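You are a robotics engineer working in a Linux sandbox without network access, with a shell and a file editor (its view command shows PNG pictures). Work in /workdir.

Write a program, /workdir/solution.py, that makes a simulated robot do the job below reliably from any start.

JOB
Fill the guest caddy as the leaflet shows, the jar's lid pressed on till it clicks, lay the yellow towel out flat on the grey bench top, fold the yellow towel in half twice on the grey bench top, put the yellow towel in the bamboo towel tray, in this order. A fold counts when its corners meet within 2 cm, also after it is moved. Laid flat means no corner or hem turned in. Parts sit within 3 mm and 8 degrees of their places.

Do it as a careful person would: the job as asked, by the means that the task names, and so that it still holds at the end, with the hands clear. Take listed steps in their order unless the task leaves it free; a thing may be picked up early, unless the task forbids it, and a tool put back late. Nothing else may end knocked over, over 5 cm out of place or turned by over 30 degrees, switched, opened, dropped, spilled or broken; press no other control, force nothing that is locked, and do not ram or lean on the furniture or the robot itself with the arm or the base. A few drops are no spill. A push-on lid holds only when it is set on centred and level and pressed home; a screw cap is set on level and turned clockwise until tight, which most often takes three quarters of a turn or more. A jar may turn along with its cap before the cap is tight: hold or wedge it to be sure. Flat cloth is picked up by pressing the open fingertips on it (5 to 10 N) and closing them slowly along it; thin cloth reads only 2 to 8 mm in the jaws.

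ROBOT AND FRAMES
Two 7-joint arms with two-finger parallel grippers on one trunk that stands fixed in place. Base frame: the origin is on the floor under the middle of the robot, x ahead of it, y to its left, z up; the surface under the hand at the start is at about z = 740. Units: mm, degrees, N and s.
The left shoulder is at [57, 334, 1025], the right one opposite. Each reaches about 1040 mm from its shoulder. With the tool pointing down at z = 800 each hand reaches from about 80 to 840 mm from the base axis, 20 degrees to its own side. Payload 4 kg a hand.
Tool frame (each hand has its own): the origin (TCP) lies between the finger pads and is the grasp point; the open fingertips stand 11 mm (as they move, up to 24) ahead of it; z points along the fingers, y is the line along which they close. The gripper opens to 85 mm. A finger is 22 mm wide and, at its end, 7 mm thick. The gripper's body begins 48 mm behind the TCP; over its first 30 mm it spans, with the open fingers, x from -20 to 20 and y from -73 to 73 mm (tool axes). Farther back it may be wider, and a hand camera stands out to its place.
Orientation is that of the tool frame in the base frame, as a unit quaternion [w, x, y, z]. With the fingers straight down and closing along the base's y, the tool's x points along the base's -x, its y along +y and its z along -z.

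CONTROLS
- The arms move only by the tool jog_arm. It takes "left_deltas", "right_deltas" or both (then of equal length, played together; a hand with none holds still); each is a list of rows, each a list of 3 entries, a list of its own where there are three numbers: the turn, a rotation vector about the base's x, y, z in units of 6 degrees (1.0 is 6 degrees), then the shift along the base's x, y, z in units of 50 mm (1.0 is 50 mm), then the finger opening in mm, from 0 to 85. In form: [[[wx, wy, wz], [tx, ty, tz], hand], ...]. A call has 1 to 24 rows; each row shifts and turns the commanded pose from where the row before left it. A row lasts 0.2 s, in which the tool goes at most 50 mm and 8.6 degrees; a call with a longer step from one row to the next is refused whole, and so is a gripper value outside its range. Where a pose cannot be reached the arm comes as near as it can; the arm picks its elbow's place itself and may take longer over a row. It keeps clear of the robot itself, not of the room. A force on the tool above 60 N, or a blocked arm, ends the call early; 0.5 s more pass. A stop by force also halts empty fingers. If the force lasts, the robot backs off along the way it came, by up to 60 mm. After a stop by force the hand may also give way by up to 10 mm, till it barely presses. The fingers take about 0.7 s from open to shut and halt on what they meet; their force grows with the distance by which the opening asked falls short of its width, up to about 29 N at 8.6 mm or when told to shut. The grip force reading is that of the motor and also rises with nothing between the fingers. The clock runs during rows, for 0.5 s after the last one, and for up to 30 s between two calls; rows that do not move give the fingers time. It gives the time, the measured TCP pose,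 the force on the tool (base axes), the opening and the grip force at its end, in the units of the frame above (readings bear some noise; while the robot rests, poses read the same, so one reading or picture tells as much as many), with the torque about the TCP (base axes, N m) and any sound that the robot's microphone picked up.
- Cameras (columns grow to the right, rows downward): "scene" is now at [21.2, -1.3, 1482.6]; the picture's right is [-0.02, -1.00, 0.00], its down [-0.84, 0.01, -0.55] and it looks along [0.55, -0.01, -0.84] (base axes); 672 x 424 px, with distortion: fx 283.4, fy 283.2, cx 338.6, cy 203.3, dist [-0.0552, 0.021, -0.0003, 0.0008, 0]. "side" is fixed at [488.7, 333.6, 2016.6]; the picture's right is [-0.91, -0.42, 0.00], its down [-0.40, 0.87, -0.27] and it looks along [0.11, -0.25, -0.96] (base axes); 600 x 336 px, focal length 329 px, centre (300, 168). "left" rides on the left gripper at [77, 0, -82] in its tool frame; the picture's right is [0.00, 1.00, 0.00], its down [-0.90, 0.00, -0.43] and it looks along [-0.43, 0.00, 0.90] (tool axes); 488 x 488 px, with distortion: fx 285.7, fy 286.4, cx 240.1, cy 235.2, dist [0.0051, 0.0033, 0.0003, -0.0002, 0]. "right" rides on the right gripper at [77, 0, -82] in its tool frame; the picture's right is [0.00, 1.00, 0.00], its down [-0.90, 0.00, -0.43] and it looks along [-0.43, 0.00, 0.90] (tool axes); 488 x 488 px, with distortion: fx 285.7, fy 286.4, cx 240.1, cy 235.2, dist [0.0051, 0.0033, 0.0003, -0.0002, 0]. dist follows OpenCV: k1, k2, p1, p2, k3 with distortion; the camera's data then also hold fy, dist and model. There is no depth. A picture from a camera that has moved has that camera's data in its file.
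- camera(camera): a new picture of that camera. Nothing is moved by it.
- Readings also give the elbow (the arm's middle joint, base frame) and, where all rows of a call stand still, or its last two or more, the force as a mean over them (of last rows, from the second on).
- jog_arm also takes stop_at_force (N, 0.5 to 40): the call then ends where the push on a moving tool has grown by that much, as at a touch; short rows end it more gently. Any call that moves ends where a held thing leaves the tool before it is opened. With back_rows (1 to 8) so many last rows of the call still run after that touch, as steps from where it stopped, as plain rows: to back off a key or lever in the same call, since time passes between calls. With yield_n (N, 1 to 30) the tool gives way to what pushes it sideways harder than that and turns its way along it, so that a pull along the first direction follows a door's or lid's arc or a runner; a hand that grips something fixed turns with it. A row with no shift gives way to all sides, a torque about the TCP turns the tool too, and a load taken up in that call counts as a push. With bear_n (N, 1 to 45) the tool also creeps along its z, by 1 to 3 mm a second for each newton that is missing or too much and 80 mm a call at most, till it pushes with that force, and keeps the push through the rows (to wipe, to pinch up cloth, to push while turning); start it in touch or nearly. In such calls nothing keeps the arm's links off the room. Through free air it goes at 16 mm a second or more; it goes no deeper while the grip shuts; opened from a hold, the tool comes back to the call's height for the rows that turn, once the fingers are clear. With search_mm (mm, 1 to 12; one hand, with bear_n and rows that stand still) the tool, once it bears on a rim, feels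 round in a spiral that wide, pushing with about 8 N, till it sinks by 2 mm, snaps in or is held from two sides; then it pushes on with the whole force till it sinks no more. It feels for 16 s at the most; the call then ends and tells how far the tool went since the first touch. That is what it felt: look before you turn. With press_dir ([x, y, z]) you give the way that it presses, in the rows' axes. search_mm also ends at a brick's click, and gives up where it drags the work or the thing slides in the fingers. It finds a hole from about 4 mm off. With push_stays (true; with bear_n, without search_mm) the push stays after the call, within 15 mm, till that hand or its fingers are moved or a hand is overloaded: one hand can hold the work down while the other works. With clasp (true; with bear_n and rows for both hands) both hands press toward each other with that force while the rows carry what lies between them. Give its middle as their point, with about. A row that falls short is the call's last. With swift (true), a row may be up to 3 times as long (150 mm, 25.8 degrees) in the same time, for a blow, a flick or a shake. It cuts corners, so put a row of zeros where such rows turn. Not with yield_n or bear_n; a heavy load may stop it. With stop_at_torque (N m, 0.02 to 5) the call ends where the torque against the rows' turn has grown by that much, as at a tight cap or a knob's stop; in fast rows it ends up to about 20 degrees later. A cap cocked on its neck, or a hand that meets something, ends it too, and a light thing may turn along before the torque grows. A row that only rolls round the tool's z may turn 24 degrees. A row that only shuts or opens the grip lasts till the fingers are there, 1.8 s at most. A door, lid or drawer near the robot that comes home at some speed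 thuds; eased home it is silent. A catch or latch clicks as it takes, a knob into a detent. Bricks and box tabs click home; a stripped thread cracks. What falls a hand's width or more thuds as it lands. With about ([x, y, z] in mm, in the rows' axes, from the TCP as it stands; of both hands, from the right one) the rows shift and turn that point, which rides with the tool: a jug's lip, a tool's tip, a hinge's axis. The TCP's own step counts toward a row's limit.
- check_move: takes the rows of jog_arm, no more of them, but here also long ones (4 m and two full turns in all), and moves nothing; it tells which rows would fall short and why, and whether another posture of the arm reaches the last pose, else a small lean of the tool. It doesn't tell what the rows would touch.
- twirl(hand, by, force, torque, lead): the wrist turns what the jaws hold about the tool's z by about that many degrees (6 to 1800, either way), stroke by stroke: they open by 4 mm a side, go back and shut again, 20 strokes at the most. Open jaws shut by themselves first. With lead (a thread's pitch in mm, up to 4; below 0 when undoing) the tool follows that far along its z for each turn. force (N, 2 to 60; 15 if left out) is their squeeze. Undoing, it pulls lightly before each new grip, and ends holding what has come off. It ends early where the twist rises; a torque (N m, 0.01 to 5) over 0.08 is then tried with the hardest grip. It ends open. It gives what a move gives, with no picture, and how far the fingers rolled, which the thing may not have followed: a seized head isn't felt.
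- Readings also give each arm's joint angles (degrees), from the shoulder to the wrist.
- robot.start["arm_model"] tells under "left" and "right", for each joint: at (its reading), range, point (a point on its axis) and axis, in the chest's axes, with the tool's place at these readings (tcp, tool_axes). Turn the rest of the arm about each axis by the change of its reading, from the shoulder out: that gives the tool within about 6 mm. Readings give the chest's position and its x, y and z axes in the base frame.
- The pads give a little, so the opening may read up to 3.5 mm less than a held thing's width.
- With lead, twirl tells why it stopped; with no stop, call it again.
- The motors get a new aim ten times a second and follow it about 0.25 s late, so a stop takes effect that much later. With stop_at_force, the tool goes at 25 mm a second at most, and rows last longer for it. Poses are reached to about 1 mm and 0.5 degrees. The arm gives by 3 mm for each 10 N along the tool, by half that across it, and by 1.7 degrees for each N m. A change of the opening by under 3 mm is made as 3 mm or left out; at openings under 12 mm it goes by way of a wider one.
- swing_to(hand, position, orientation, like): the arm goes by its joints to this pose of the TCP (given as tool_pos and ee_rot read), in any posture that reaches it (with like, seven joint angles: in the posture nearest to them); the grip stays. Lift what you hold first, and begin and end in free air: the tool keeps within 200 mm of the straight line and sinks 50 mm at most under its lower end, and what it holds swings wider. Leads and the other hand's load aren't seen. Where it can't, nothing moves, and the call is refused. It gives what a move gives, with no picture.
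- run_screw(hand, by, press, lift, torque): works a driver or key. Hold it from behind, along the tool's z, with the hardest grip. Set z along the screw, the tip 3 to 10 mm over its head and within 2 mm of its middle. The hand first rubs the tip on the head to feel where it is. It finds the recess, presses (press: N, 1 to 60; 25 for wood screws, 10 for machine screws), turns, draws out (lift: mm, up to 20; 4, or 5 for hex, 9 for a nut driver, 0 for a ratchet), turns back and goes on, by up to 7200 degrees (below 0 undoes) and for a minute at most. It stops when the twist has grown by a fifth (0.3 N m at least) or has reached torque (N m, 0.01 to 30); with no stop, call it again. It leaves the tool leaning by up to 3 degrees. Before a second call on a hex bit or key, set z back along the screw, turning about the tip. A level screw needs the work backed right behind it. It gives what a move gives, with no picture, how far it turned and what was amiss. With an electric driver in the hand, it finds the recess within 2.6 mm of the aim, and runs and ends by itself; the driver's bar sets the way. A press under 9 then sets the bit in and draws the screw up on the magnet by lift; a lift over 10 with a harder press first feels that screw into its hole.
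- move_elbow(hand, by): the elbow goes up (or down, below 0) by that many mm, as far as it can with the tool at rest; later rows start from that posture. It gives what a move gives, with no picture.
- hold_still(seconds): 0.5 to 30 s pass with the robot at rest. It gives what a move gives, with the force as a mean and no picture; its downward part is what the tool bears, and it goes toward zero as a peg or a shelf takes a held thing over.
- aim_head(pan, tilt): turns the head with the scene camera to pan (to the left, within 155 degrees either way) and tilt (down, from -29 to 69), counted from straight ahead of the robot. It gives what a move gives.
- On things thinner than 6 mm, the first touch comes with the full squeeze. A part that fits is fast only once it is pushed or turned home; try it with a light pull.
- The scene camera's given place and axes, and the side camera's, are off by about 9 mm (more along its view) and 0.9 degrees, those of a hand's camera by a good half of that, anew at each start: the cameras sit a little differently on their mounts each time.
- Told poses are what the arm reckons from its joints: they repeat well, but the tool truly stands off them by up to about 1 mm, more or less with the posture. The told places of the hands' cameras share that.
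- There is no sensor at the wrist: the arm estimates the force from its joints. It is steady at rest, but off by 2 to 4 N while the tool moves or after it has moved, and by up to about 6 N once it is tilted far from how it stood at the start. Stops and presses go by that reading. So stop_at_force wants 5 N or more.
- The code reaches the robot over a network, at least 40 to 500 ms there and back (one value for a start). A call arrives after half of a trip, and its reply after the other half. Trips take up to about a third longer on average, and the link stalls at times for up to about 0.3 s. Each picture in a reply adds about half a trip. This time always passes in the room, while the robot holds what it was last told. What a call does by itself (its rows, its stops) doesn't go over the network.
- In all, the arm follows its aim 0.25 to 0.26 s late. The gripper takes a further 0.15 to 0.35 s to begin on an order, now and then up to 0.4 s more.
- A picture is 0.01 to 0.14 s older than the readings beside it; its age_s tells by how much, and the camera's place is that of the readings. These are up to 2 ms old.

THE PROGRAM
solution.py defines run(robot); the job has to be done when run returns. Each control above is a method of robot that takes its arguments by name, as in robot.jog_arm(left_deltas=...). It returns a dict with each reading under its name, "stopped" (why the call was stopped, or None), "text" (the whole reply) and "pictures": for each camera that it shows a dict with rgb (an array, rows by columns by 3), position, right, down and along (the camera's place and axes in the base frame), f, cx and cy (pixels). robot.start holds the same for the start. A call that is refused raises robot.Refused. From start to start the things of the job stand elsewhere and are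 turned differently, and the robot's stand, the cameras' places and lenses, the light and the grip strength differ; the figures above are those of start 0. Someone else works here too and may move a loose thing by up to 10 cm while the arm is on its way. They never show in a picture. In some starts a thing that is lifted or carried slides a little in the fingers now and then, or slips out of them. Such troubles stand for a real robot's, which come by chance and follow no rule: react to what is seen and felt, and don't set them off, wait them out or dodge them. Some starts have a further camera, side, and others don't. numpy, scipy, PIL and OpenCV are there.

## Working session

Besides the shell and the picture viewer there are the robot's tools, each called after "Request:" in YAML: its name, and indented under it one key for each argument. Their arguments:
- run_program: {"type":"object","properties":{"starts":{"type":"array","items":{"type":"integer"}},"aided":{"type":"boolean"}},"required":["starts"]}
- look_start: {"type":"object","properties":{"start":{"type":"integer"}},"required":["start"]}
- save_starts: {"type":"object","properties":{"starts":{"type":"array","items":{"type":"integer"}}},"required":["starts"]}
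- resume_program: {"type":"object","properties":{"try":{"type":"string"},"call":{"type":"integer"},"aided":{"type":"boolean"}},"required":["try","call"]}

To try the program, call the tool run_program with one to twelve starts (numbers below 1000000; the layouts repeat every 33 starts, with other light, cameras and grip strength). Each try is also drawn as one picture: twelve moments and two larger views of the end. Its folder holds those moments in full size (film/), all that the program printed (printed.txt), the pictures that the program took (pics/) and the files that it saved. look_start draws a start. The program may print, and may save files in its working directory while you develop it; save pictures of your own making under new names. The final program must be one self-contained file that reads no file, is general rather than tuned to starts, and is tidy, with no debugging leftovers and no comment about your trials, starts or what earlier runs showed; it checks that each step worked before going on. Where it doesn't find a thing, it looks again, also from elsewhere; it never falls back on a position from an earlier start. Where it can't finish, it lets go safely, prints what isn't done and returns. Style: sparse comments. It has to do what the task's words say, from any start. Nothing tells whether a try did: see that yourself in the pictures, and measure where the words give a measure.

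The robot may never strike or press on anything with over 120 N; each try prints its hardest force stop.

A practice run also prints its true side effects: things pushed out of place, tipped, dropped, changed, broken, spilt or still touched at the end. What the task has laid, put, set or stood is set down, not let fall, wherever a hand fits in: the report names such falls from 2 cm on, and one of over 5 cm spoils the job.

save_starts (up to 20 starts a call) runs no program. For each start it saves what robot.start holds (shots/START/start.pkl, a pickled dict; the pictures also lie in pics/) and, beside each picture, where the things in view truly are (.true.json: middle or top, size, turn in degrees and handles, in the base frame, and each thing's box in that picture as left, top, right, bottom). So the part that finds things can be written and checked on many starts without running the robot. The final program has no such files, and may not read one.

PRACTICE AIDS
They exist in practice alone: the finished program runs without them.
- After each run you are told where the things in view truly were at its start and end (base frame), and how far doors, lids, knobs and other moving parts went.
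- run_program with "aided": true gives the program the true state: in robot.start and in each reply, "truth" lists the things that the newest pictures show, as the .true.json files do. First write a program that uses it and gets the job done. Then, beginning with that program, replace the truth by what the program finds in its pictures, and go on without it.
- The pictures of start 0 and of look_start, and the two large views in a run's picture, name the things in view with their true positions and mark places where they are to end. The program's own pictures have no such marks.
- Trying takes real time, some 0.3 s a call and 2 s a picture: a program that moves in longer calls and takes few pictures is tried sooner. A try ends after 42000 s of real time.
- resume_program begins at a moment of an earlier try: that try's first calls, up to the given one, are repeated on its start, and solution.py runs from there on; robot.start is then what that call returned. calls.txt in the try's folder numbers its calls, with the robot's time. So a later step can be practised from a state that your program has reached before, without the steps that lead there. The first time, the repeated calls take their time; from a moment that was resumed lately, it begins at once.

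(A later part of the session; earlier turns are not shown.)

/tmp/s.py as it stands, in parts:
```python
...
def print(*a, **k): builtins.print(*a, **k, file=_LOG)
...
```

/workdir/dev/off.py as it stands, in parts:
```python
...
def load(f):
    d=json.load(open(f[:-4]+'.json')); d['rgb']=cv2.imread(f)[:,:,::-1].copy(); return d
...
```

```bash
cd /workdir; cat dev/old_p50.py dev/x3.py dev/x6.py dev/x7.py dev/dev_common.py
```

```text
# ---------------------------------------------------------------- handling the towel

PINCH_OPENING = 36.0
TWISTS = {180: 0, 0: 1, 135: 3, -135: 3, 45: 3.5, -45: 3.5, 90: 4, -90: 4}
LEANS = {0: 0, 18: 1.5, -18: 1.5}
Spot = namedtuple("Spot", "p height inward")


class Hold:
    """How a hand pinches a corner: how far in, and how it is turned against the corner's middle line."""

    def __init__(self, hand, corner, twist, lean, thickness):
        self.hand, self.twist, self.lean = hand, twist, lean
        self.depth = np.clip((35 if twist % 180 else 28) / np.tan(np.radians(corner.angle / 2)), 26, 60)
        self.aside = 0
        if FOLD and twist % 90:
            closing = 1 if twist % 180 == 45 else -1
            self.depth, self.aside = 30, -closing * 11
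        self.down = self.pose(Spot(corner.p, thickness + 6, heading(corner.inward)), level=True)

    def offset(self, inward):
        return (self.depth * toward(inward) + self.aside * toward(inward + 90))[:2]

    def pose(self, spot, level=False):
        """The tool's pose with the corner at a spot."""
        R = facing(spot.inward + self.twist, self.lean)
        tips = vec(spot.p + self.offset(spot.inward), self.hand.rig.bench.z + spot.height)
        pose = self.hand.eased(Pose(tips - 24 * R[:, 2], R), R[:, 1] if level else None)
        return pose.shifted(Z * (11 * abs(pose.R[2, 0]) + (PINCH_OPENING / 2 + 7) * abs(pose.R[2, 1])))

    @property
    def place(self):
        return self.hand.pose.apply([0, 0, 24])[:2]

FOLD = False
class TowelWork:
    def __init__(self, rig, lane):
        self.rig, self.bench, self.lane = rig, rig.bench, lane
        self.holds = {}

    def at(self, x, y):
        return vec(self.bench.front + x, self.bench.middle + y)

    def park(self, hand):
        place = vec(self.bench.front + 170, self.bench.middle + hand.side * 360, self.bench.z + 280)
        hand.travel(hand.eased(Pose(place, facing(hand.side * 80))))

    def survey(self, hand, centre, yaw, height=430):
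        eye = vec(centre, self.bench.z + height) - 15 * toward(yaw)
        hand.travel(hand.eased(Pose(eye, facing(yaw, -8))))
        view = hand.look()
        outline = Outline([view], self.bench, self.bench.z + 3)
        note(view, outline)
        return outline

    def plan(self, corners, path, thickness, twists):
        """Holds for the corners that let the hands follow the path, which gives the spots for a hold."""
        @functools.cache
        def option(hand, twist, lean):
            if hand not in corners:
                hold, q = self.holds[hand], hand.joints
                poses = [hand.pose, hand.pose, *map(hold.pose, path(hold))]
                strain = min(hand.strain(hand.chain.follow(q, poses)), 9)
            else:
                hold = Hold(hand, corners[hand], twist, lean, thickness)
                poses = [hold.down.shifted(100 * Z), hold.down, *map(hold.pose, path(hold))]
                strain, q, _ = hand.route(poses[0], poses[1:], heed=len(corners) == 1)
            return strain, hold, poses, strain < 10 and [hand.chain.body(q) for q in hand.chain.stations(q, poses)]

        hands = [hand for hand in self.rig.hands[::-1] if hand in corners or hand in self.holds]
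        choices = itertools.product(*[[((twist, lean), twists[hand][twist] + LEANS[lean])
                                       for twist in twists[hand] for lean in LEANS] if hand in corners else [((0, 0), 0)]
                                      for hand in hands])
        best, chosen = np.inf, None
        for choice in sorted(choices, key=lambda choice: sum(cost for _, cost in choice)):
            cost = sum(cost for _, cost in choice)
            if cost + 1.5 * len(hands) >= best:
                break
            options = [option(hand, *manner) for hand, (manner, _) in zip(hands, choice)]
            if all(bodies for *_, bodies in options):
                gap = min(map(apart, options[0][3], options[1][3])) if len(hands) == 2 else np.inf
                cost += sum(strain for strain, *_ in options) + max(0, 30 - gap) / 5
                if gap > 12 and cost < best:
                    best, chosen = cost, [(hold, poses) for _, hold, poses, _ in options if hold.hand in corners]
        if chosen is None:
            raise Trouble("the towel cannot be taken there")
        print('   plan', round(best, 1), [(h.hand.name, int(h.twist), h.lean) for h, _ in chosen])
        return chosen

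    def pinch(self, corners, path, thickness=3.0, twists=None, force=7):
        chosen = self.plan(corners, path, thickness, twists or dict.fromkeys(corners, TWISTS))
        for hold, poses in chosen:
            hold.hand.travel(poses[0], poses[1:], grip=PINCH_OPENING)
            self.holds[hold.hand] = hold
        self.rig.move({hold.hand: [hold.down] for hold, _ in chosen}, step=30)
        openings = [PINCH_OPENING, *np.linspace(PINCH_OPENING, 0, 8)[1:], 0]
        self.rig.play({hand: [(hand.pose, opening) for opening in openings] for hand in corners},
                      bear_n=force, press_dir=[0, 0, -1])
        if min(hand.opening for hand in corners) < 2.2:
            raise Trouble("the pinch caught no cloth")

    def carry(self, path, part=slice(None), step=35, **options):
        self.rig.move({hand: [hold.pose(spot) for spot in path(hold)[part]] for hand, hold in self.holds.items()},
                      step=step, **options)

    def release(self, *hands):
        self.rig.play({hand: [(hand.pose, PINCH_OPENING)] for hand in hands})
        self.rig.move({hand: [hand.pose.shifted(100 * Z)] for hand in hands})
        for hand in hands:
            self.holds.pop(hand, None)

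    def shake(self, by, times=2):
        self.rig.play({hand: [(hand.pose.shifted(sign * by), 0) for sign in [1, -1] * times + [0]]
                       for hand in self.holds}, swift=True)

    def abreast(self, stations, y, inward):
        """A path for corners side by side; inward is the left one's, and the right one's mirrors it."""
        return lambda hold: [Spot(vec(self.bench.front + x, y + hold.hand.side * span / 2), height,
                                  hold.hand.side * inward) for x, height, span in stations]

    def trail(self, corner, caddy):
        """Lifts the towel by one corner and lays it down in a line behind the right hand."""
        end = self.at(100, -470)
        lines = [unit(self.at(x, 0) - end) for x in range(150, 400, 20)]
        along = max(lines, key=lambda u: min(norm(end + 540 * u - caddy), 190) - u[0])
        way = [Spot(corner.p, 150, heading(corner.inward))]
        way += [Spot(end + along * run, height, heading(along)) for run, height in ((520, 500), (275, 255), (30, 25), (0, 12))]
        self.pinch({self.rig.right: corner}, lambda hold: way)
        self.carry(lambda hold: way[:2], step=40)
        self.rig.wait(1)
        self.carry(lambda hold: way[2:])

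    def open_up(self, tip):
        """With one corner held, takes the opposite one and lays the diagonal so that the other two show."""
        left, right = self.rig.hands
        span, y = np.hypot(TOWEL_SHORT, TOWEL_LONG) - 12, self.bench.middle - 175
        path = self.abreast([(220, 200, span - 20), (280, 310, span - 15), (280, 310, span), (350, 270, span), (230, 150, span),
                             (100, 35, span), (70, 14, span)], y, -90)
        self.pinch({left: tip}, path)
        self.carry(path, slice(2))
        self.rig.picture("scene")
        self.carry(self.abreast([(280, 310, span + 50)], y, -90), step=3, stop_at_force=5)
        print("span", norm(self.holds[left].place - self.holds[right].place), [h.depth for h in self.holds.values()])
        self.carry(path, slice(2, 3))
        self.shake(45 * Z)
        self.rig.picture("scene")
        self.carry(path, slice(3, 4))
        self.rig.wait(1)
        self.carry(path, slice(4, None), step=25)

    def lay_flat(self, corners):
        """Hangs the towel by a short hem and lays it down away from the robot."""
        span = TOWEL_SHORT - 4
        path = self.abreast([(190, 200, span - 20), (110, 420, span - 15), (80, 400, span), (130, 330, span),
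                             (420, 50, span), (472, 12, span)], self.lane, -135)
        self.pinch(corners, path)
        self.carry(path, slice(2))
        self.rig.picture("scene")
        self.carry(self.abreast([(110, 420, span + 50)], self.lane, -135), step=3, stop_at_force=5)
        print("span", norm(self.holds[self.rig.left].place - self.holds[self.rig.right].place), [h.depth for h in self.holds.values()])
        self.carry(path, slice(2, 3))
        self.rig.wait(1)
        self.rig.picture("scene")
        self.carry(path, slice(3, None), step=25)
        self.release(*self.rig.hands)

    def fold(self, pairs, thickness, short, style):
        """Brings a corner in each hand over onto its partner."""
        def path(hold):
            corner, partner = pairs[hold.hand]
            inward, across = heading(corner.inward), unit(partner.p - corner.p)
            reach = norm(partner.p - corner.p) - 2 * hold.offset(inward) @ across - short
            return [Spot(corner.p + t * reach * across, 2 * thickness + 8 + reach * lift, inward)
                    for t, lift in ((0.08, 0.12), (0.38, 0.4), (0.58, 0.4), (0.9, 0.12), (1, 0))]

        global FOLD
        FOLD = True
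        twists = {}
        for hand, (corner, partner) in pairs.items():
            t = 45 * np.sign(wrap(heading(partner.p - corner.p) - heading(corner.inward)))
            t = [0, t, -t][style]
            twists[hand] = {wrap(t + 180): 0, t: 1}
        self.pinch({hand: pair[0] for hand, pair in pairs.items()}, path, thickness, twists)
        self.carry(path, slice(3), step=25)
        self.rig.picture("scene")
        self.carry(path, slice(3, None), step=20)
        self.rig.picture("scene")
        self.release(*pairs)
import os
def nearest(o,p): return min(o.corners,key=lambda c:norm(c.p-p)+abs(c.angle-90))
def run(robot):
    N=int(os.environ.get('N') or os.getcwd().split('start')[-1]) if 'start' in os.getcwd() or os.environ.get('N') else 0
    print('variant',N%3,os.getcwd())
    rig=Rig(robot); b=rig.bench=truth_bench(robot); L,R=rig.hands
    w=TowelWork(rig,b.middle-170)
    if b.room(L.pose.p)<120: L.shift(Y*(b.room(L.pose.p)-120))
    w.park(L)
    o=w.survey(R,w.at(420,-130),-60,380)
    c=max(o.corners,key=lambda c:norm(c.p-o.middle)-2*abs(c.angle-90))
    w.trail(c,vec(TRUTH['walnut guest caddy']['centre'][:2])); rig.picture('scene')
    o=w.survey(L,w.at(170,-70),70,330)
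    A=w.holds[R].place; c=max(o.corners,key=lambda c:norm(c.p-A)); print('length',norm(c.p-A))
    w.open_up(c); rig.picture('scene'); w.release(R)
    o=w.survey(R,w.at(220,-190),-60,400); rig.picture('scene')
    C=w.holds[L].place; c=nearest(o,C+[240,-155]); print('peak',c.p,norm(c.p-C))
    w.lay_flat({R:c}); w.park(L)
    o=w.survey(R,w.at(260,-165),-90,460); rig.picture('scene')
    k=[nearest(o,w.at(x,y)) for x in (70,470) for y in (-15,-315)]
    if o.area<105000: return
    w.fold({L:(k[0],k[2]),R:(k[1],k[3])},3,15,N%3); w.park(L)
    o=w.survey(R,w.at(370,-165),-60,330); rig.picture('scene')
    k=[nearest(o,w.at(x,y)) for x in (270,470) for y in (-15,-315)]
    w.fold({R:(k[2],k[3]),L:(k[0],k[1])},8,15,N%3); w.park(L)
    o=w.survey(R,w.at(370,-240),-60,250); rig.picture('scene')
def corners(): return np.array(TRUTH['yellow towel']['own_corners'],float)[:,:2]
@guarded
def run(robot):
    rig=Rig(robot); b=rig.bench=truth_bench(robot); L,R=rig.hands
    w=TowelWork(rig,b.middle-170)
    c=np.array([[685,-29],[714,-322],[324,-359],[295,-66.]])
    u=unit(c[2]-c[3]); v=unit(c[0]-c[3])
    P={L:Pinch((c[0]+c[3])/2+11*u,heading(v),follow=0),R:Pinch((c[1]+c[2])/2-11*u,heading(v),follow=0)}
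    path=lambda hold:[Spot(vec(b.front+x,b.middle-165+hold.hand.side*(136-s)),h,a) for x,h,a,s in ((290,120,5,3),(340,215,0,3),(330,205,0,2),(300,175,0,2),(170,45,0,1),(130,16,0,1))]
    w.pinch(P,path); w.carry(path,slice(2)); rig.picture('scene'); w.carry(path,slice(2,None),step=25); rig.picture('scene'); w.release(L,R,opening=45)
    w.park(L); w.survey(R,w.at(230,-165),-75,330); rig.picture('scene'); d=corners()
    print('FOLD1',d[3]-d[0],d[2]-d[1])
    for k in range(4):
        d=corners(); fl,fr=(d[3]+d[0])/2,(d[2]+d[1])/2; u=unit(fr-fl); v=vec(u[1],-u[0])
        if 'V' in os.environ: fl,fr,u,v=vec(540,-30),vec(540,-324),vec(0,-1),vec(-1,0)
        p=[Pinch((fl+fr)/2+16*u+13*v,heading(u),6,follow=0),hem_pinch(fr,v,-u,thickness=6),Pinch(fl+22*u+13*v,heading(u),6,56,6),Pinch((fl+fr)/2+22*v,heading(v),6,56,6)][k]
        try: w.pinch({R:p},lambda h:[])
        except Trouble as e: print('Trouble',e); w.release(R); continue
        low=R.pose; R.shift(70*Z,may_stop=True); rig.picture('right'); rig.picture('scene'); print('FOLD test',k,R.opening)
        R.move(low.shifted(5*Z)); w.release(R,opening=45); rig.picture('scene')
def corners(): return np.array(TRUTH['yellow towel']['own_corners'],float)[:,:2]
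def nearest(o,p): return min(o.corners,key=lambda c:norm(c.p-p)+abs(c.angle-90))
@guarded
def run(robot):
    rig=Rig(robot); b=rig.bench=truth_bench(robot); L,R=rig.hands
    w=TowelWork(rig,b.middle-170); mock='V' in os.environ
    c=np.array([[685,-29],[714,-322],[324,-359],[295,-66.]])
    u=unit(c[2]-c[3]); v=unit(c[0]-c[3])
    # fold toward the robot's side: far hem stays out of reach of the brush, so the towel is drawn nearer first
    P={L:hem_pinch(c[3],v,u),R:hem_pinch(c[2],v,-u)}
    w.fold(P,{L:c[0]+14*u-57*v,R:c[1]-14*u-57*v},16)
    w.park(L); o=w.survey(R,w.at(390,-165),-75,330); d=corners()
    print('FOLD1',d[3]-d[0],d[2]-d[1])
    if mock: d=c[[0,1,1,0]]
    if max(norm(d[3]-d[0]),norm(d[2]-d[1]))>25: return
    fl,fr=(d[3]+d[0])/2,(d[2]+d[1])/2
    u=unit(fr-fl); v=vec(u[1],-u[0]); nl=fl+185*v if mock else nearest(o,fl+185*v).p
    P={R:Pinch(fl+20*u+14*v,heading(u),6,58,6),L:Pinch(nl+20*u-32*v,heading(u),6,58,6)}
    w.fold(P,{h:p.p+u*(294-20-57) for h,p in P.items()},24)
    w.park(L); o=w.survey(R,w.at(400,-240),-75,250); rig.picture('scene'); d=corners()
    print('FOLD2',(d-d[1]).tolist())

np.set_printoptions(precision=1, suppress=True, linewidth=200, legacy='1.25')
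import os, pickle, builtins, traceback
_LOG = open('log.txt', 'w', buffering=1) if 'runs' in os.getcwd() else None
def print(*a, **k): builtins.print(*a, **k, file=_LOG)
START = int(os.environ.get('N') or (os.getcwd().split('start')[-1].split('_')[0] if 'start' in os.getcwd() else 0))
def resumed(robot):
    if 'arm_model' not in robot.start:
        first = pickle.load(open(f'/workdir/shots/{START % 33}/start.pkl', 'rb'))
        robot.start = {**first, **robot.start, 'resumed': True}
    import glob, json
    for f in glob.glob(f'/workdir/shots/{START % 33}/pics/*.true.json'):
        for t in json.load(open(f))['things']: TRUTH[t['name']] = t
def guarded(f):
    def run(robot):
        resumed(robot)
        try: f(robot)
        except Exception:
            print(traceback.format_exc()); builtins.print(traceback.format_exc()[-200:])
    return run
_call = Rig.call
TRUTH = {}
import time as _time
_T0 = _time.time(); print('wall clock', _T0)
def _predict(h, rows):
    p, q, big = h.pose, h.joints, 0
    for w, t, g in rows:
        p = Pose(p.p + 50 * np.array(t), turn(w, 6) @ p.R)
        n = h.chain.settle(q, p, 6)[0]; big = max(big, np.abs(n - q).max()); q = n
    return q, big
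def _logged(self, control, **a):
    pred = {h: _predict(h, a[h.name + '_deltas']) for h in self.hands if h.name + '_deltas' in a}
    r = _call(self, control, **a)
    for h, (q, big) in pred.items():
        if not r['stopped'] and np.abs(q - h.joints).max() > 6: print('   ELBOW?', h.name, 'predicted', q.round(), 'step', round(big, 1))
    self.n = getattr(self, 'n', 0) + 1
    for t in r.get('truth', []): TRUTH[t['name']] = t
    if control == 'camera':
        t = TRUTH.get('yellow towel')
        print(f'#{self.n} camera', a['camera'], (str(t['own_corners']).replace('.0',''), t['lies_open'], t['top_z']) if t and SHOW_TOWEL else '')
    else:
        hs = [h for h in self.hands if h.name + '_deltas' in a or a.get('hand') == h.name] or self.hands
        o = {k: v for k, v in a.items() if k not in ('left_deltas', 'right_deltas', 'position', 'orientation', 'like', 'hand')}
        extra = {k: v for k, v in r.items() if not k.startswith(('left_', 'right_', 'chest', 'head', 'truth', 'pictures', 'text', 'time_s', 'stopped')) and 'joints allow' not in k}
        print(f'#{self.n} {control[:5]} t={r["time_s"]} w={_time.time()-_T0:.0f}', o or '', *[f'{h.name[0]} {h.pose.p} j{np.round(h.joints).astype(int)} F{h.force} o{h.opening}' for h in hs], (r['stopped'] or '')[:110], extra or '')
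    return r
Rig.call = _logged
SHOW_TOWEL = True
def truth_bench(robot):
    for t in robot.start.get('truth', []): TRUTH[t['name']] = t
    b = TRUTH['grey bench top']['top']
    return Bench(b[0] - 390, b[1] + 570, 740.0)
def note(view, o):
    print('   outline area %.0f' % o.area, 'blind %.2f' % o.blind.mean(), *['%s a%d s%d/%d' % (c.p.round(), c.angle, norm(c.sides[0]), norm(c.sides[1])) for c in o.corners])
```

```bash
cd /workdir; cat dev/off.py dev/geo0.py dev/t2.py dev/lg.sh dev/strip.py dev/mont.py; ls runs; ls shots | tr '\n' ' '; ls shots/0 shots/0/pics
```

```text
# offline helpers: load the parts of the program and saved pictures
import sys,json,glob,os,pickle,re
for part in sorted(glob.glob('/workdir/dev/p[1-8]0_*.py')): exec(compile(open(part).read(),part,'exec'))
np.set_printoptions(precision=2, suppress=True, linewidth=200)
CAM_R=np.array([[0,1,0],[-np.cos(np.radians(25.5)),0,-np.sin(np.radians(25.5))],[-np.sin(np.radians(25.5)),0,np.cos(np.radians(25.5))]]).T
class FakeHand:
    def __init__(s,opening=85,mount=None): s.opening=opening; s.mount=np.zeros(6) if mount is None else mount
def load(f):
    d=json.load(open(f[:-4]+'.json')); d['rgb']=cv2.imread(f)[:,:,::-1].copy(); return d
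def view(f,opening=85,hand=None):
    d=load(f)
    if not f.endswith(('left.png','right.png')): return View(d)
    h=hand or FakeHand(opening); h.opening=opening
    h.pose=Pose(vec(d['position']),orthonormal(np.array([d['right'],d['down'],d['along']]).T))@Pose(CAMERA_AT,CAM_R).inverse()
    return View(d,h)
def truth(i):
    T={}
    for f in glob.glob(f'/workdir/shots/{i%33}/pics/*.true.json'):
        for t in json.load(open(f))['things']: T[t['name']]=t
    return T
def bench_of(i):
    b=truth(i)['grey bench top']['top']; return Bench(b[0]-390,b[1]+570,740.0)
def save(f,im): cv2.imwrite(f,np.clip(im,0,255).astype(np.uint8)[...,::-1] if im.ndim==3 else np.clip(im,0,255).astype(np.uint8))
def sheet(ims,cols):
    H=max(i.shape[0] for i in ims); W=max(i.shape[1] for i in ims)
    ims=[cv2.copyMakeBorder(np.ascontiguousarray(i),0,H-i.shape[0]+2,0,W-i.shape[1]+2,cv2.BORDER_CONSTANT) for i in ims]
    while len(ims)%cols: ims.append(ims[0]*0)
    return np.vstack([np.hstack(ims[r:r+cols]) for r in range(0,len(ims),cols)])
def draw_outline(v,o,b,z=743,box=None,s=1.2,extra=()):
    lo,hi=(o.rim.min(0)-40,o.rim.max(0)+40) if box is None else map(np.array,box)
    g=Grid(lo[0],hi[0],lo[1],hi[1],1/s); im=np.ascontiguousarray(np.clip(v.plan(g,z)[0],0,255).astype(np.uint8)[::-1,::-1])
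    px=lambda p:(int(round((hi[1]-p[1])*s)),int(round((hi[0]-p[0])*s)))
    for p,bl in zip(o.rim[::3],o.blind[::3]): cv2.circle(im,px(p),0,(255,0,255) if bl else (0,0,0),-1)
    for c in o.corners:
        for sd in c.sides: cv2.line(im,px(c.p),px(c.p+sd),(0,0,255),1)
        cv2.line(im,px(c.p),px(c.p+28*c.inward),(255,0,0),1); cv2.putText(im,'%d'%c.angle,px(c.p-14*c.inward),0,.45,(255,0,0),1)
    for p in extra: cv2.circle(im,px(p),3,(0,160,0),-1)
    return im
import numpy as np, cv2, json, glob
from scipy.optimize import least_squares
np.set_printoptions(precision=2, suppress=True, linewidth=200)
def load(f):
    d=json.load(open(f[:-4]+'.json')); d['rgb']=cv2.imread(f)[:,:,::-1].copy(); return d
def pose(d,cal):
    R=np.array([d['right'],d['down'],d['along']],float).T
    u,_,v=np.linalg.svd(R); R=u@v
    return np.array(d['position'])+R@cal[:3], R@cv2.Rodrigues(np.radians(cal[3:6]))[0]
def proj(d,cal,P):
    p,R=pose(d,cal); c=(np.atleast_2d(P)-p)@R
    x,y=c[:,0]/c[:,2],c[:,1]/c[:,2]; k1,k2,p1,p2,k3=d.get('dist',[0]*5); r=x*x+y*y; g=1+k1*r+k2*r*r+k3*r**3
    s=1+(cal[6] if len(cal)>6 else 0)
    return np.c_[s*d['f']*(x*g+2*p1*x*y+p2*(r+2*x*x))+d['cx'], s*d.get('fy',d['f'])*(y*g+p1*(r+2*y*y)+2*p2*x*y)+d['cy']]
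def ortho(d,cal,c,yaw,z,w,h,s):
    u,v=np.meshgrid(np.arange(-w,w,1/s),np.arange(h,-h,-1/s)); a=np.radians(yaw)
    P=np.c_[c[0]+np.cos(a)*u.ravel()-np.sin(a)*v.ravel(),c[1]+np.sin(a)*u.ravel()+np.cos(a)*v.ravel(),np.full(u.size,z)]
    q=proj(d,cal,P).astype(np.float32).reshape(*u.shape,2)
    return cv2.remap(d['rgb'],q,None,cv2.INTER_CUBIC)
def circle(cx,cy,z,r,n=32):
    a=np.arange(n)*2*np.pi/n
    return np.c_[cx+r*np.cos(a),cy+r*np.sin(a),np.full(n,z)], np.c_[-np.sin(a),np.cos(a),np.zeros(n)]
def line(a,b,n):
    a=np.array(a,float);b=np.array(b,float); t=(np.arange(n)+.5)/n
    return a+t[:,None]*(b-a), np.tile((b-a)/np.linalg.norm(b-a),(n,1))
def edges(d,cal,P,T,rng):
    q=proj(d,cal,P); t=proj(d,cal,P+T*0.5)-q; t/=np.linalg.norm(t,axis=1)[:,None]; n=np.c_[t[:,1],-t[:,0]]
    s=np.arange(-rng-1,rng+1.01,0.25)
    img=d.setdefault('fl',d['rgb'].astype(np.float32))
    pr=0
    for k in (-1,0,1):
        pts=(q[:,None]+s[None,:,None]*n[:,None]+k*t[:,None]).astype(np.float32)
        pr=pr+cv2.remap(img,pts,None,cv2.INTER_CUBIC)/3
    g=np.linalg.norm(pr[:,4:]-pr[:,:-4],axis=2); ss=s[2:-2]
    i=np.argmax(g[:,1:-1],axis=1)+1; r=np.arange(len(i))
    a,b,c=g[r,i-1],g[r,i],g[r,i+1]; off=np.clip(0.5*(a-c)/np.minimum(a-2*b+c,-1e-6),-1,1)
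    dark=pr.mean(2).min(1)
    ok=(b>=a)&(b>=c)&(b>4)&(q.min(1)>5)&(q.max(1)<483)&(dark>8)
    return q+n*(ss[i]+off*.25)[:,None],n,ok
from geo0 import *
D=[load(f'../runs/004_start0/pics/{n}_left.png') for n in '005 009 012 016 020 023 027'.split()]
names='x y yaw sp ydot rdot yh rh xb1 xb2 yb rb1 rb2 w ytop ystep zlow xr yr ybot'.split()
x0=dict(x=595,y=142,yaw=-127,sp=40,ydot=92,rdot=4.5,yh=70,rh=15,xb1=-40,xb2=40,yb=10,rb1=25,rb2=26,w=85,ytop=100,ystep=-26,zlow=754,xr=47,yr=-90,ybot=-100)
def model(v):
    m=dict(zip(names,v)); C=[]
    for k in (-1.5,-.5,.5,1.5):
        C+=[circle(k*m['sp'],m['ydot'],766,m['rdot'],12),circle(k*m['sp'],m['yh'],766,m['rh'],24)]
    C+=[circle(m['xb1'],m['yb'],766,m['rb1']),circle(m['xb2'],m['yb'],766,m['rb2'])]
    w=m['w'];z=m['zlow']
    C+=[line([-w,m['ytop'],766],[w,m['ytop'],766],16),line([-w,m['ystep'],766],[w,m['ystep'],766],16),line([-w,m['ybot'],z],[w,m['ybot'],z],16),line([-40,m['yr'],z],[40,m['yr'],z],12)]
    for s in (-1,1):
        C+=[line([s*w,-25,766],[s*w,98,766],12),line([s*w,-98,z],[s*w,-35,z],8),line([s*m['xr'],-86,z],[s*m['xr'],-38,z],8)]
    P=np.vstack([c[0] for c in C]);T=np.vstack([c[1] for c in C]); a=np.radians(m['yaw'])
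    R=np.array([[np.cos(a),-np.sin(a),0],[np.sin(a),np.cos(a),0],[0,0,1]])
    return P@R.T+[m['x'],m['y'],0],T@R.T
for nc in (6,7):
  x=np.r_[np.load('cal0.npy'),np.zeros(nc-6),[x0[n] for n in names]]
  for rng in (5,4,3,2,2):
    P,T=model(x[nc:]); E=[edges(d,x[:nc],P,T,rng) for d in D]
    def res(x):
        P,_=model(x[nc:])
        return np.concatenate([((proj(d,x[:nc],P)-q)*n).sum(1)[ok] for d,(q,n,ok) in zip(D,E)]+[[10*(x[nc+names.index('ytop')]+x[nc+names.index('ybot')])]])
    s=least_squares(res,x,loss='cauchy',f_scale=0.5); x=s.x
  print(x[:nc],np.median(np.abs(s.fun)),{n:round(float(v),2) for n,v in zip(names,x[nc:])})
  if nc==6:
    np.save('cal1.npy',x[:6]); xx=x.copy()
    for d,(q,n,ok) in zip(D,E):
        def r1(v):
            P,_=model(np.r_[v,x[nc+3:]]); return ((proj(d,x[:nc],P)-q)*n).sum(1)[ok]
        s1=least_squares(r1,x[nc:nc+3],loss='cauchy',f_scale=.5); print('   view',s1.x,np.median(np.abs(s1.fun)))
x=xx
im=cv2.resize(D[6]['rgb'],None,fx=3,fy=3,interpolation=cv2.INTER_CUBIC)
for q in proj(D[6],x[:6],model(x[6:])[0]): cv2.circle(im,tuple(np.round((q+.5)*3-.5).astype(int)),2,(0,255,255),-1)
cv2.imwrite('../v/a.png',im[::-1,::-1,::-1][450:1400])
#!/bin/bash
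# lg.sh RUNDIR [regex] : short view of a log
grep -E "${2:-FOLD|bear_n|stopped|ELBOW|Trouble|Error|camera scene|outline|plan}" $1/log.txt | sed -e 's/j\[[^]]*\]//g' -e "s/{'bear_n.*-1\]}//" -e 's/  */ /g' | cut -c1-${3:-200}
import cv2,numpy as np,glob,sys
# strip.py cols rundir first last : pictures of a run in one sheet
cols=int(sys.argv[1]); fs=[f for f in sorted(glob.glob(sys.argv[2]+'/pics/*.png')) if not f.split('/')[-1].startswith('000')][int(sys.argv[3]):int(sys.argv[4]) or None]
ims=[]
for f in fs:
    im=cv2.imread(f); im=im[50:290,300:540] if 'scene' in f else im[30:400,60:430]
    im=cv2.resize(im,(300,300),interpolation=cv2.INTER_CUBIC); cv2.putText(im,f.split('/')[-1][:-4],(3,12),0,.45,(0,0,255)); ims.append(im)
while len(ims)%cols: ims.append(ims[0]*0)
cv2.imwrite('/workdir/v/a.png',np.vstack([np.hstack(ims[i:i+cols]) for i in range(0,len(ims),cols)]))
import sys, cv2, numpy as np, os
# usage: mont.py out cols scale rot files...
out,cols,scale,rot=sys.argv[1],int(sys.argv[2]),float(sys.argv[3]),int(sys.argv[4])
ims=[]
for f in sys.argv[5:]:
    im=cv2.imread(f)
    if rot: im=np.ascontiguousarray(im[::-1,::-1])
    im=cv2.resize(im,None,fx=scale,fy=scale,interpolation=cv2.INTER_CUBIC if scale>1 else cv2.INTER_AREA)
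    cv2.putText(im,os.path.basename(f)[:-4],(4,14),0,0.5,(0,0,255),1)
    ims.append(im)
H=max(i.shape[0] for i in ims); W=max(i.shape[1] for i in ims)
ims=[cv2.copyMakeBorder(i,0,H-i.shape[0],0,W-i.shape[1],cv2.BORDER_CONSTANT) for i in ims]
while len(ims)%cols: ims.append(ims[0]*0)
cv2.imwrite(out,np.vstack([np.hstack(ims[r:r+cols]) for r in range(0,len(ims),cols)]))
003_start0
004_start0
005_start0
006_start0
007_start0
007_start1
007_start2
008_start0
008_start1
008_start10
008_start11
008_start2
008_start3
008_start4
008_start5
008_start6
008_start7
008_start8
008_start9
009_start11
010_start11
011_start11
012_start11
013_start11
014_start11
015_start11
016_start11
0 1 10 11 12 13 14 15 16 17 18 19 2 20 21 22 23 24 25 26 27 28 29 3 30 31 32 4 5 6 7 8 9 shots/0:
pics
start.pkl

shots/0/pics:
000_left.json
000_left.png
000_left.true.json
000_right.json
000_right.png
000_right.true.json
000_scene.json
000_scene.png
000_scene.true.json
000_side.json
000_side.png
000_side.true.json
```

View /workdir/start0/pics/000_scene.png

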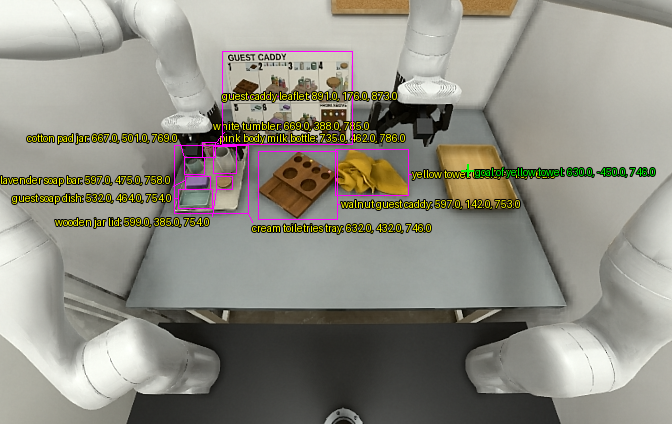

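```bash
cd /workdir; ls runs/004_start0/pics | grep png | tr '\n' ' '; python3 - <<'E'
import json
d=json.load(open('shots/0/pics/000_side.true.json'))
for t in d['things']: print({k:v for k,v in t.items() if k!='box'})
E
cat dev/mock.py dev/fake3.py
```

```text
000_left.png 000_right.png 000_scene.png 000_side.png 005_left.png 009_left.png 012_left.png 016_left.png 020_left.png 023_left.png 027_left.png 037_left.png 040_left.png 044_left.png 047_left.png 052_left.png 055_left.png 060_left.png 066_left.png 074_left.png 081_left.png 088_left.png 095_left.png {'name': 'walnut guest caddy', 'centre': [597.0, 142.0, 753.0], 'size': [170.0, 200.0, 26.0], 'yaw': -128.0, 'tilt': 0, 'foot_top_z': [740.0, 766.0]}
{'name': 'green shampoo bottle', 'centre': [738.0, 417.0, 786.0], 'size': [28.0, 28.0, 80.0], 'yaw': -87.0, 'tilt': 0, 'foot_top_z': [746.0, 826.0]}
{'name': 'yellow conditioner bottle', 'centre': [733.0, 507.0, 786.0], 'size': [28.0, 28.0, 80.0], 'yaw': -87.0, 'tilt': 0, 'foot_top_z': [746.0, 826.0]}
{'name': 'blue shower gel bottle', 'centre': [740.0, 372.0, 786.0], 'size': [28.0, 28.0, 80.0], 'yaw': -87.0, 'tilt': 0, 'foot_top_z': [746.0, 826.0]}
{'name': 'pink body milk bottle', 'centre': [735.0, 462.0, 786.0], 'size': [28.0, 28.0, 80.0], 'yaw': -87.0, 'tilt': 0, 'foot_top_z': [746.0, 826.0]}
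{'name': 'cotton pad jar', 'centre': [667.0, 501.0, 769.0], 'size': [48.0, 48.0, 46.0], 'yaw': -173.0, 'tilt': 0, 'foot_top_z': [746.0, 792.0]}
{'name': 'white tumbler', 'centre': [669.0, 388.0, 785.0], 'size': [50.0, 50.0, 78.0], 'yaw': -87.0, 'tilt': 0, 'foot_top_z': [746.0, 824.0]}
{'name': 'guest soap dish', 'centre': [532.0, 464.0, 754.0], 'size': [92.0, 60.0, 17.0], 'yaw': -87.0, 'tilt': 0, 'foot_top_z': [746.0, 763.0]}
{'name': 'lavender soap bar', 'centre': [597.0, 475.0, 758.0], 'size': [70.0, 40.0, 24.0], 'yaw': -87.0, 'tilt': 0, 'foot_top_z': [746.0, 770.0]}
{'name': 'wooden jar lid', 'centre': [599.0, 385.0, 754.0], 'size': [48.0, 48.0, 17.0], 'yaw': -87.0, 'tilt': 0, 'foot_top_z': [746.0, 763.0]}
{'name': 'yellow towel', 'centre': [638.0, -74.0, 762.0], 'corners': [[608.0, 18.0, 760.0], [550.0, -215.0, 747.0], [598.0, -216.0, 745.0], [742.0, -32.0, 759.0]], 'top_z': 804.0, 'own_corners': [[625.0, 11.0, 743.0], [557.0, -100.0, 752.0], [550.0, -215.0, 747.0], [670.0, 14.0, 776.0]], 'lies_open': 0.25}
{'name': 'grey bench top', 'top': [600.0, -10.0, 740.0], 'size': [1140.0, 780.0], 'yaw': -90.0}
{'name': 'bamboo towel tray', 'top': [630.0, -450.0, 746.0], 'size': [196.0, 246.0], 'yaw': -90.0}
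{'name': 'cream toiletries tray', 'centre': [632.0, 432.0, 746.0], 'size': [200.0, 280.0, 13.0], 'yaw': -87.0, 'tilt': 0, 'foot_top_z': [740.0, 753.0]}
{'name': 'guest caddy leaflet', 'centre': [891.0, 176.0, 873.0], 'size': [420.0, 193.0, 265.0], 'yaw': -90.0, 'tilt': 0, 'foot_top_z': [740.0, 1005.0]}
import pickle,json,glob,sys,time
class Mock:
    class Refused(Exception): pass
    def __init__(s,i,ns):
        s.ns=ns; s.start=pickle.load(open(f'/workdir/shots/{i}/start.pkl','rb')); T={}
        for f in glob.glob(f'/workdir/shots/{i}/pics/*.true.json'):
            for t in json.load(open(f))['things']: T[t['name']]=t
        s.start['truth']=list(T.values()); np=ns['np']
        s.st={k:v for k,v in s.start.items() if k not in('arm_model','pictures')}
        s.ch={h:ns['Chain'](s.start['arm_model'][h],np.array(s.start['chest position'])) for h in('left','right')}
        s.q={h:np.array(s.start['arm_model'][h]['at']) for h in s.ch}
    def rep(s):
        for h in s.ch:
            p=s.ch[h].forward(s.q[h])[0]; x,y,z,w=s.ns['Rotation'].from_matrix(p.R).as_quat()
            s.st.update({h+'_tool_pos':list(p.p),h+'_ee_rot':[w,x,y,z],h+'_joint angles':list(s.q[h])})
        s.st['text']=''; return dict(s.st,pictures={})
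    def jog_arm(s,**k):
        np=s.ns['np']
        for h in s.ch:
            rows=k.get(h+'_deltas')
            if not rows: continue
            assert len(rows)<=24
            p=s.ch[h].forward(s.q[h])[0]; worst=99
            for w,t,g in rows:
                k3=3 if k.get('swift') else 1; assert np.linalg.norm(w)*6<=8.6*k3 and np.linalg.norm(t)<=1.0001*k3
                p=s.ns['Pose'](p.p+50*np.array(t),s.ns['turn'](w,6)@p.R)
                s.q[h],e=s.ch[h].settle(s.q[h],p,10); worst=min(worst,s.ch[h].margin(s.q[h]) if e<3 else -99)
            if worst<3: print('   !!!!! LIMIT',h,worst)
            s.st[h+'_opening']=max(g,3.5)
        gap=s.ns['apart'](*[s.ch[h].body(s.q[h]) for h in s.ch])
        if gap<25: print('   !!!!! ARMS',round(gap))
        return s.rep()
    def swing_to(s,hand,position,orientation,like):
        s.q[hand]=s.ns['np'].array(like); return s.rep()
    def hold_still(s,seconds): return s.rep()
    def camera(s,camera): return {'pictures':{camera:s.start['pictures'][camera]},'stopped':None,'text':''}
if __name__=='__main__':
    ns={}; exec(compile(open(sys.argv[2] if len(sys.argv)>2 else '/workdir/solution.py').read(),'solution.py','exec'),ns)
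    t=time.time(); ns['run'](Mock(int(sys.argv[1]),ns)); print(time.time()-t)
_seq=[[(340,-205,60)],[(170,0,-100)],[(310,-105,188)],[(70,-15,-45),(70,-315,45),(470,-15,-135),(470,-315,135)],[(270,-15,-45),(270,-315,45),(470,-15,-135),(470,-315,135)],[(0,0,0)]]
class Outline:
    def __init__(s,v,b,z):
        s.corners=[Corner(vec(b.front+x,b.middle+y),toward(a)[:2],90,[X,X]) for x,y,a in _seq.pop(0)]; s.area=120000; s.blind=np.zeros(1); s.middle=np.zeros(2)
SHOW_TOWEL=False
```

```bash
cd /workdir; P=runs/004_start0/pics; python3 dev/mont.py v/a.png 4 1 1 $P/005_left.png $P/009_left.png $P/027_left.png $P/037_left.png $P/040_left.png $P/044_left.png $P/047_left.png $P/052_left.png $P/055_left.png $P/060_left.png $P/066_left.png $P/074_left.png; for n in 005 009 027 037 040 044 047 052 055 060 066 074; do python3 -c "
import json;d=json.load(open('$P/${n}_left.json'));print('$n',d['position'],d['along'])"; done
```

```text
005 [499.7, 143.3, 972.1] [0.4336, -0.0006, -0.9011]
009 [548.6, 56.6, 972.9] [0.2152, 0.3705, -0.9035]
027 [506.3, 219.9, 884.0] [0.5424, -0.4653, -0.6994]
037 [533.5, 378.2, 939.0] [0.0007, 0.4317, -0.9021]
040 [599.4, 352.5, 939.7] [-0.0045, 0.433, -0.9014]
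044 [667.7, 365.4, 968.3] [0.0016, 0.4336, -0.9011]
047 [735.6, 364.7, 980.1] [-0.0009, 0.429, -0.9033]
052 [533.1, 377.5, 880.2] [0.0005, 0.5822, -0.813]
055 [599.7, 273.2, 821.6] [-0.0007, 0.8733, -0.4873]
060 [434.4, 405.6, 833.7] [0.7074, 0.4161, -0.5714]
066 [324.7, 200.2, 860.1] [0.4322, -0.0032, -0.9018]
074 [323.5, 199.3, 860.1] [0.4327, 0.005, -0.9015]
```

View /workdir/v/a.png

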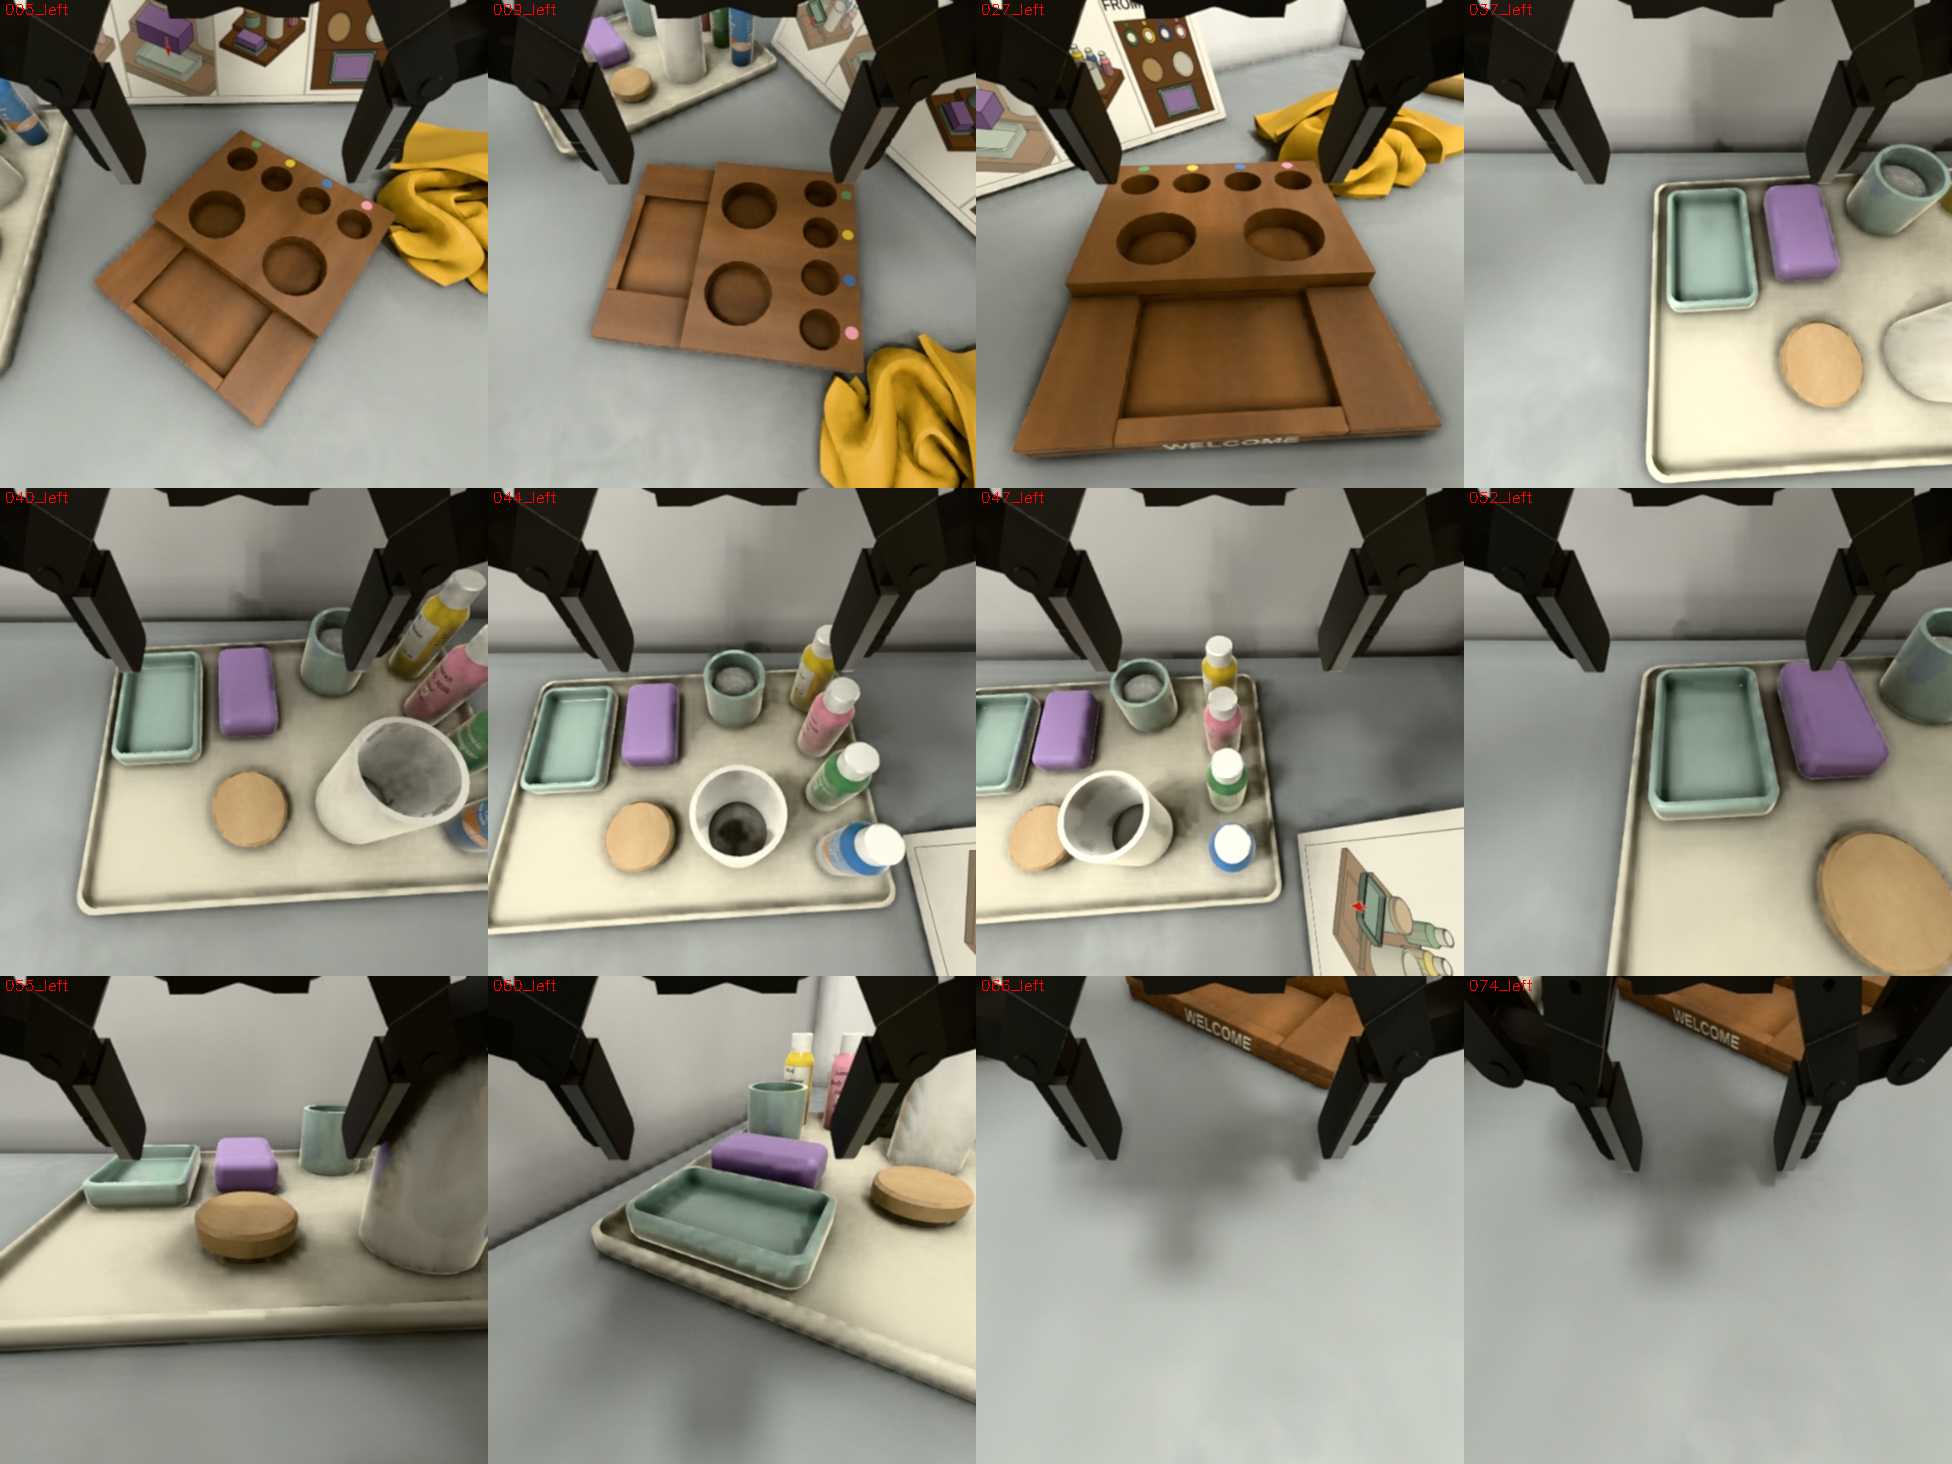

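```bash
cd /workdir; python3 - <<'E'
import cv2,numpy as np
P='runs/004_start0/pics/'
def crop(n,x0,y0,w,h,s):
    im=cv2.imread(P+n+'_left.png')[::-1,::-1][y0:y0+h,x0:x0+w]
    return cv2.resize(im,None,fx=s,fy=s,interpolation=cv2.INTER_CUBIC)
a=np.hstack([crop('044',190,120,250,290,3),crop('055',70,110,250,290,3)])
b=np.hstack([crop('060',130,40,375,220,2)[:440,:716],crop('052',170,150,318,220,2)[:440],np.zeros((440,1500-716-636,3),np.uint8)])
cv2.imwrite('v/a.png',np.vstack([a,b]))
E
```

```text
(no output)
```

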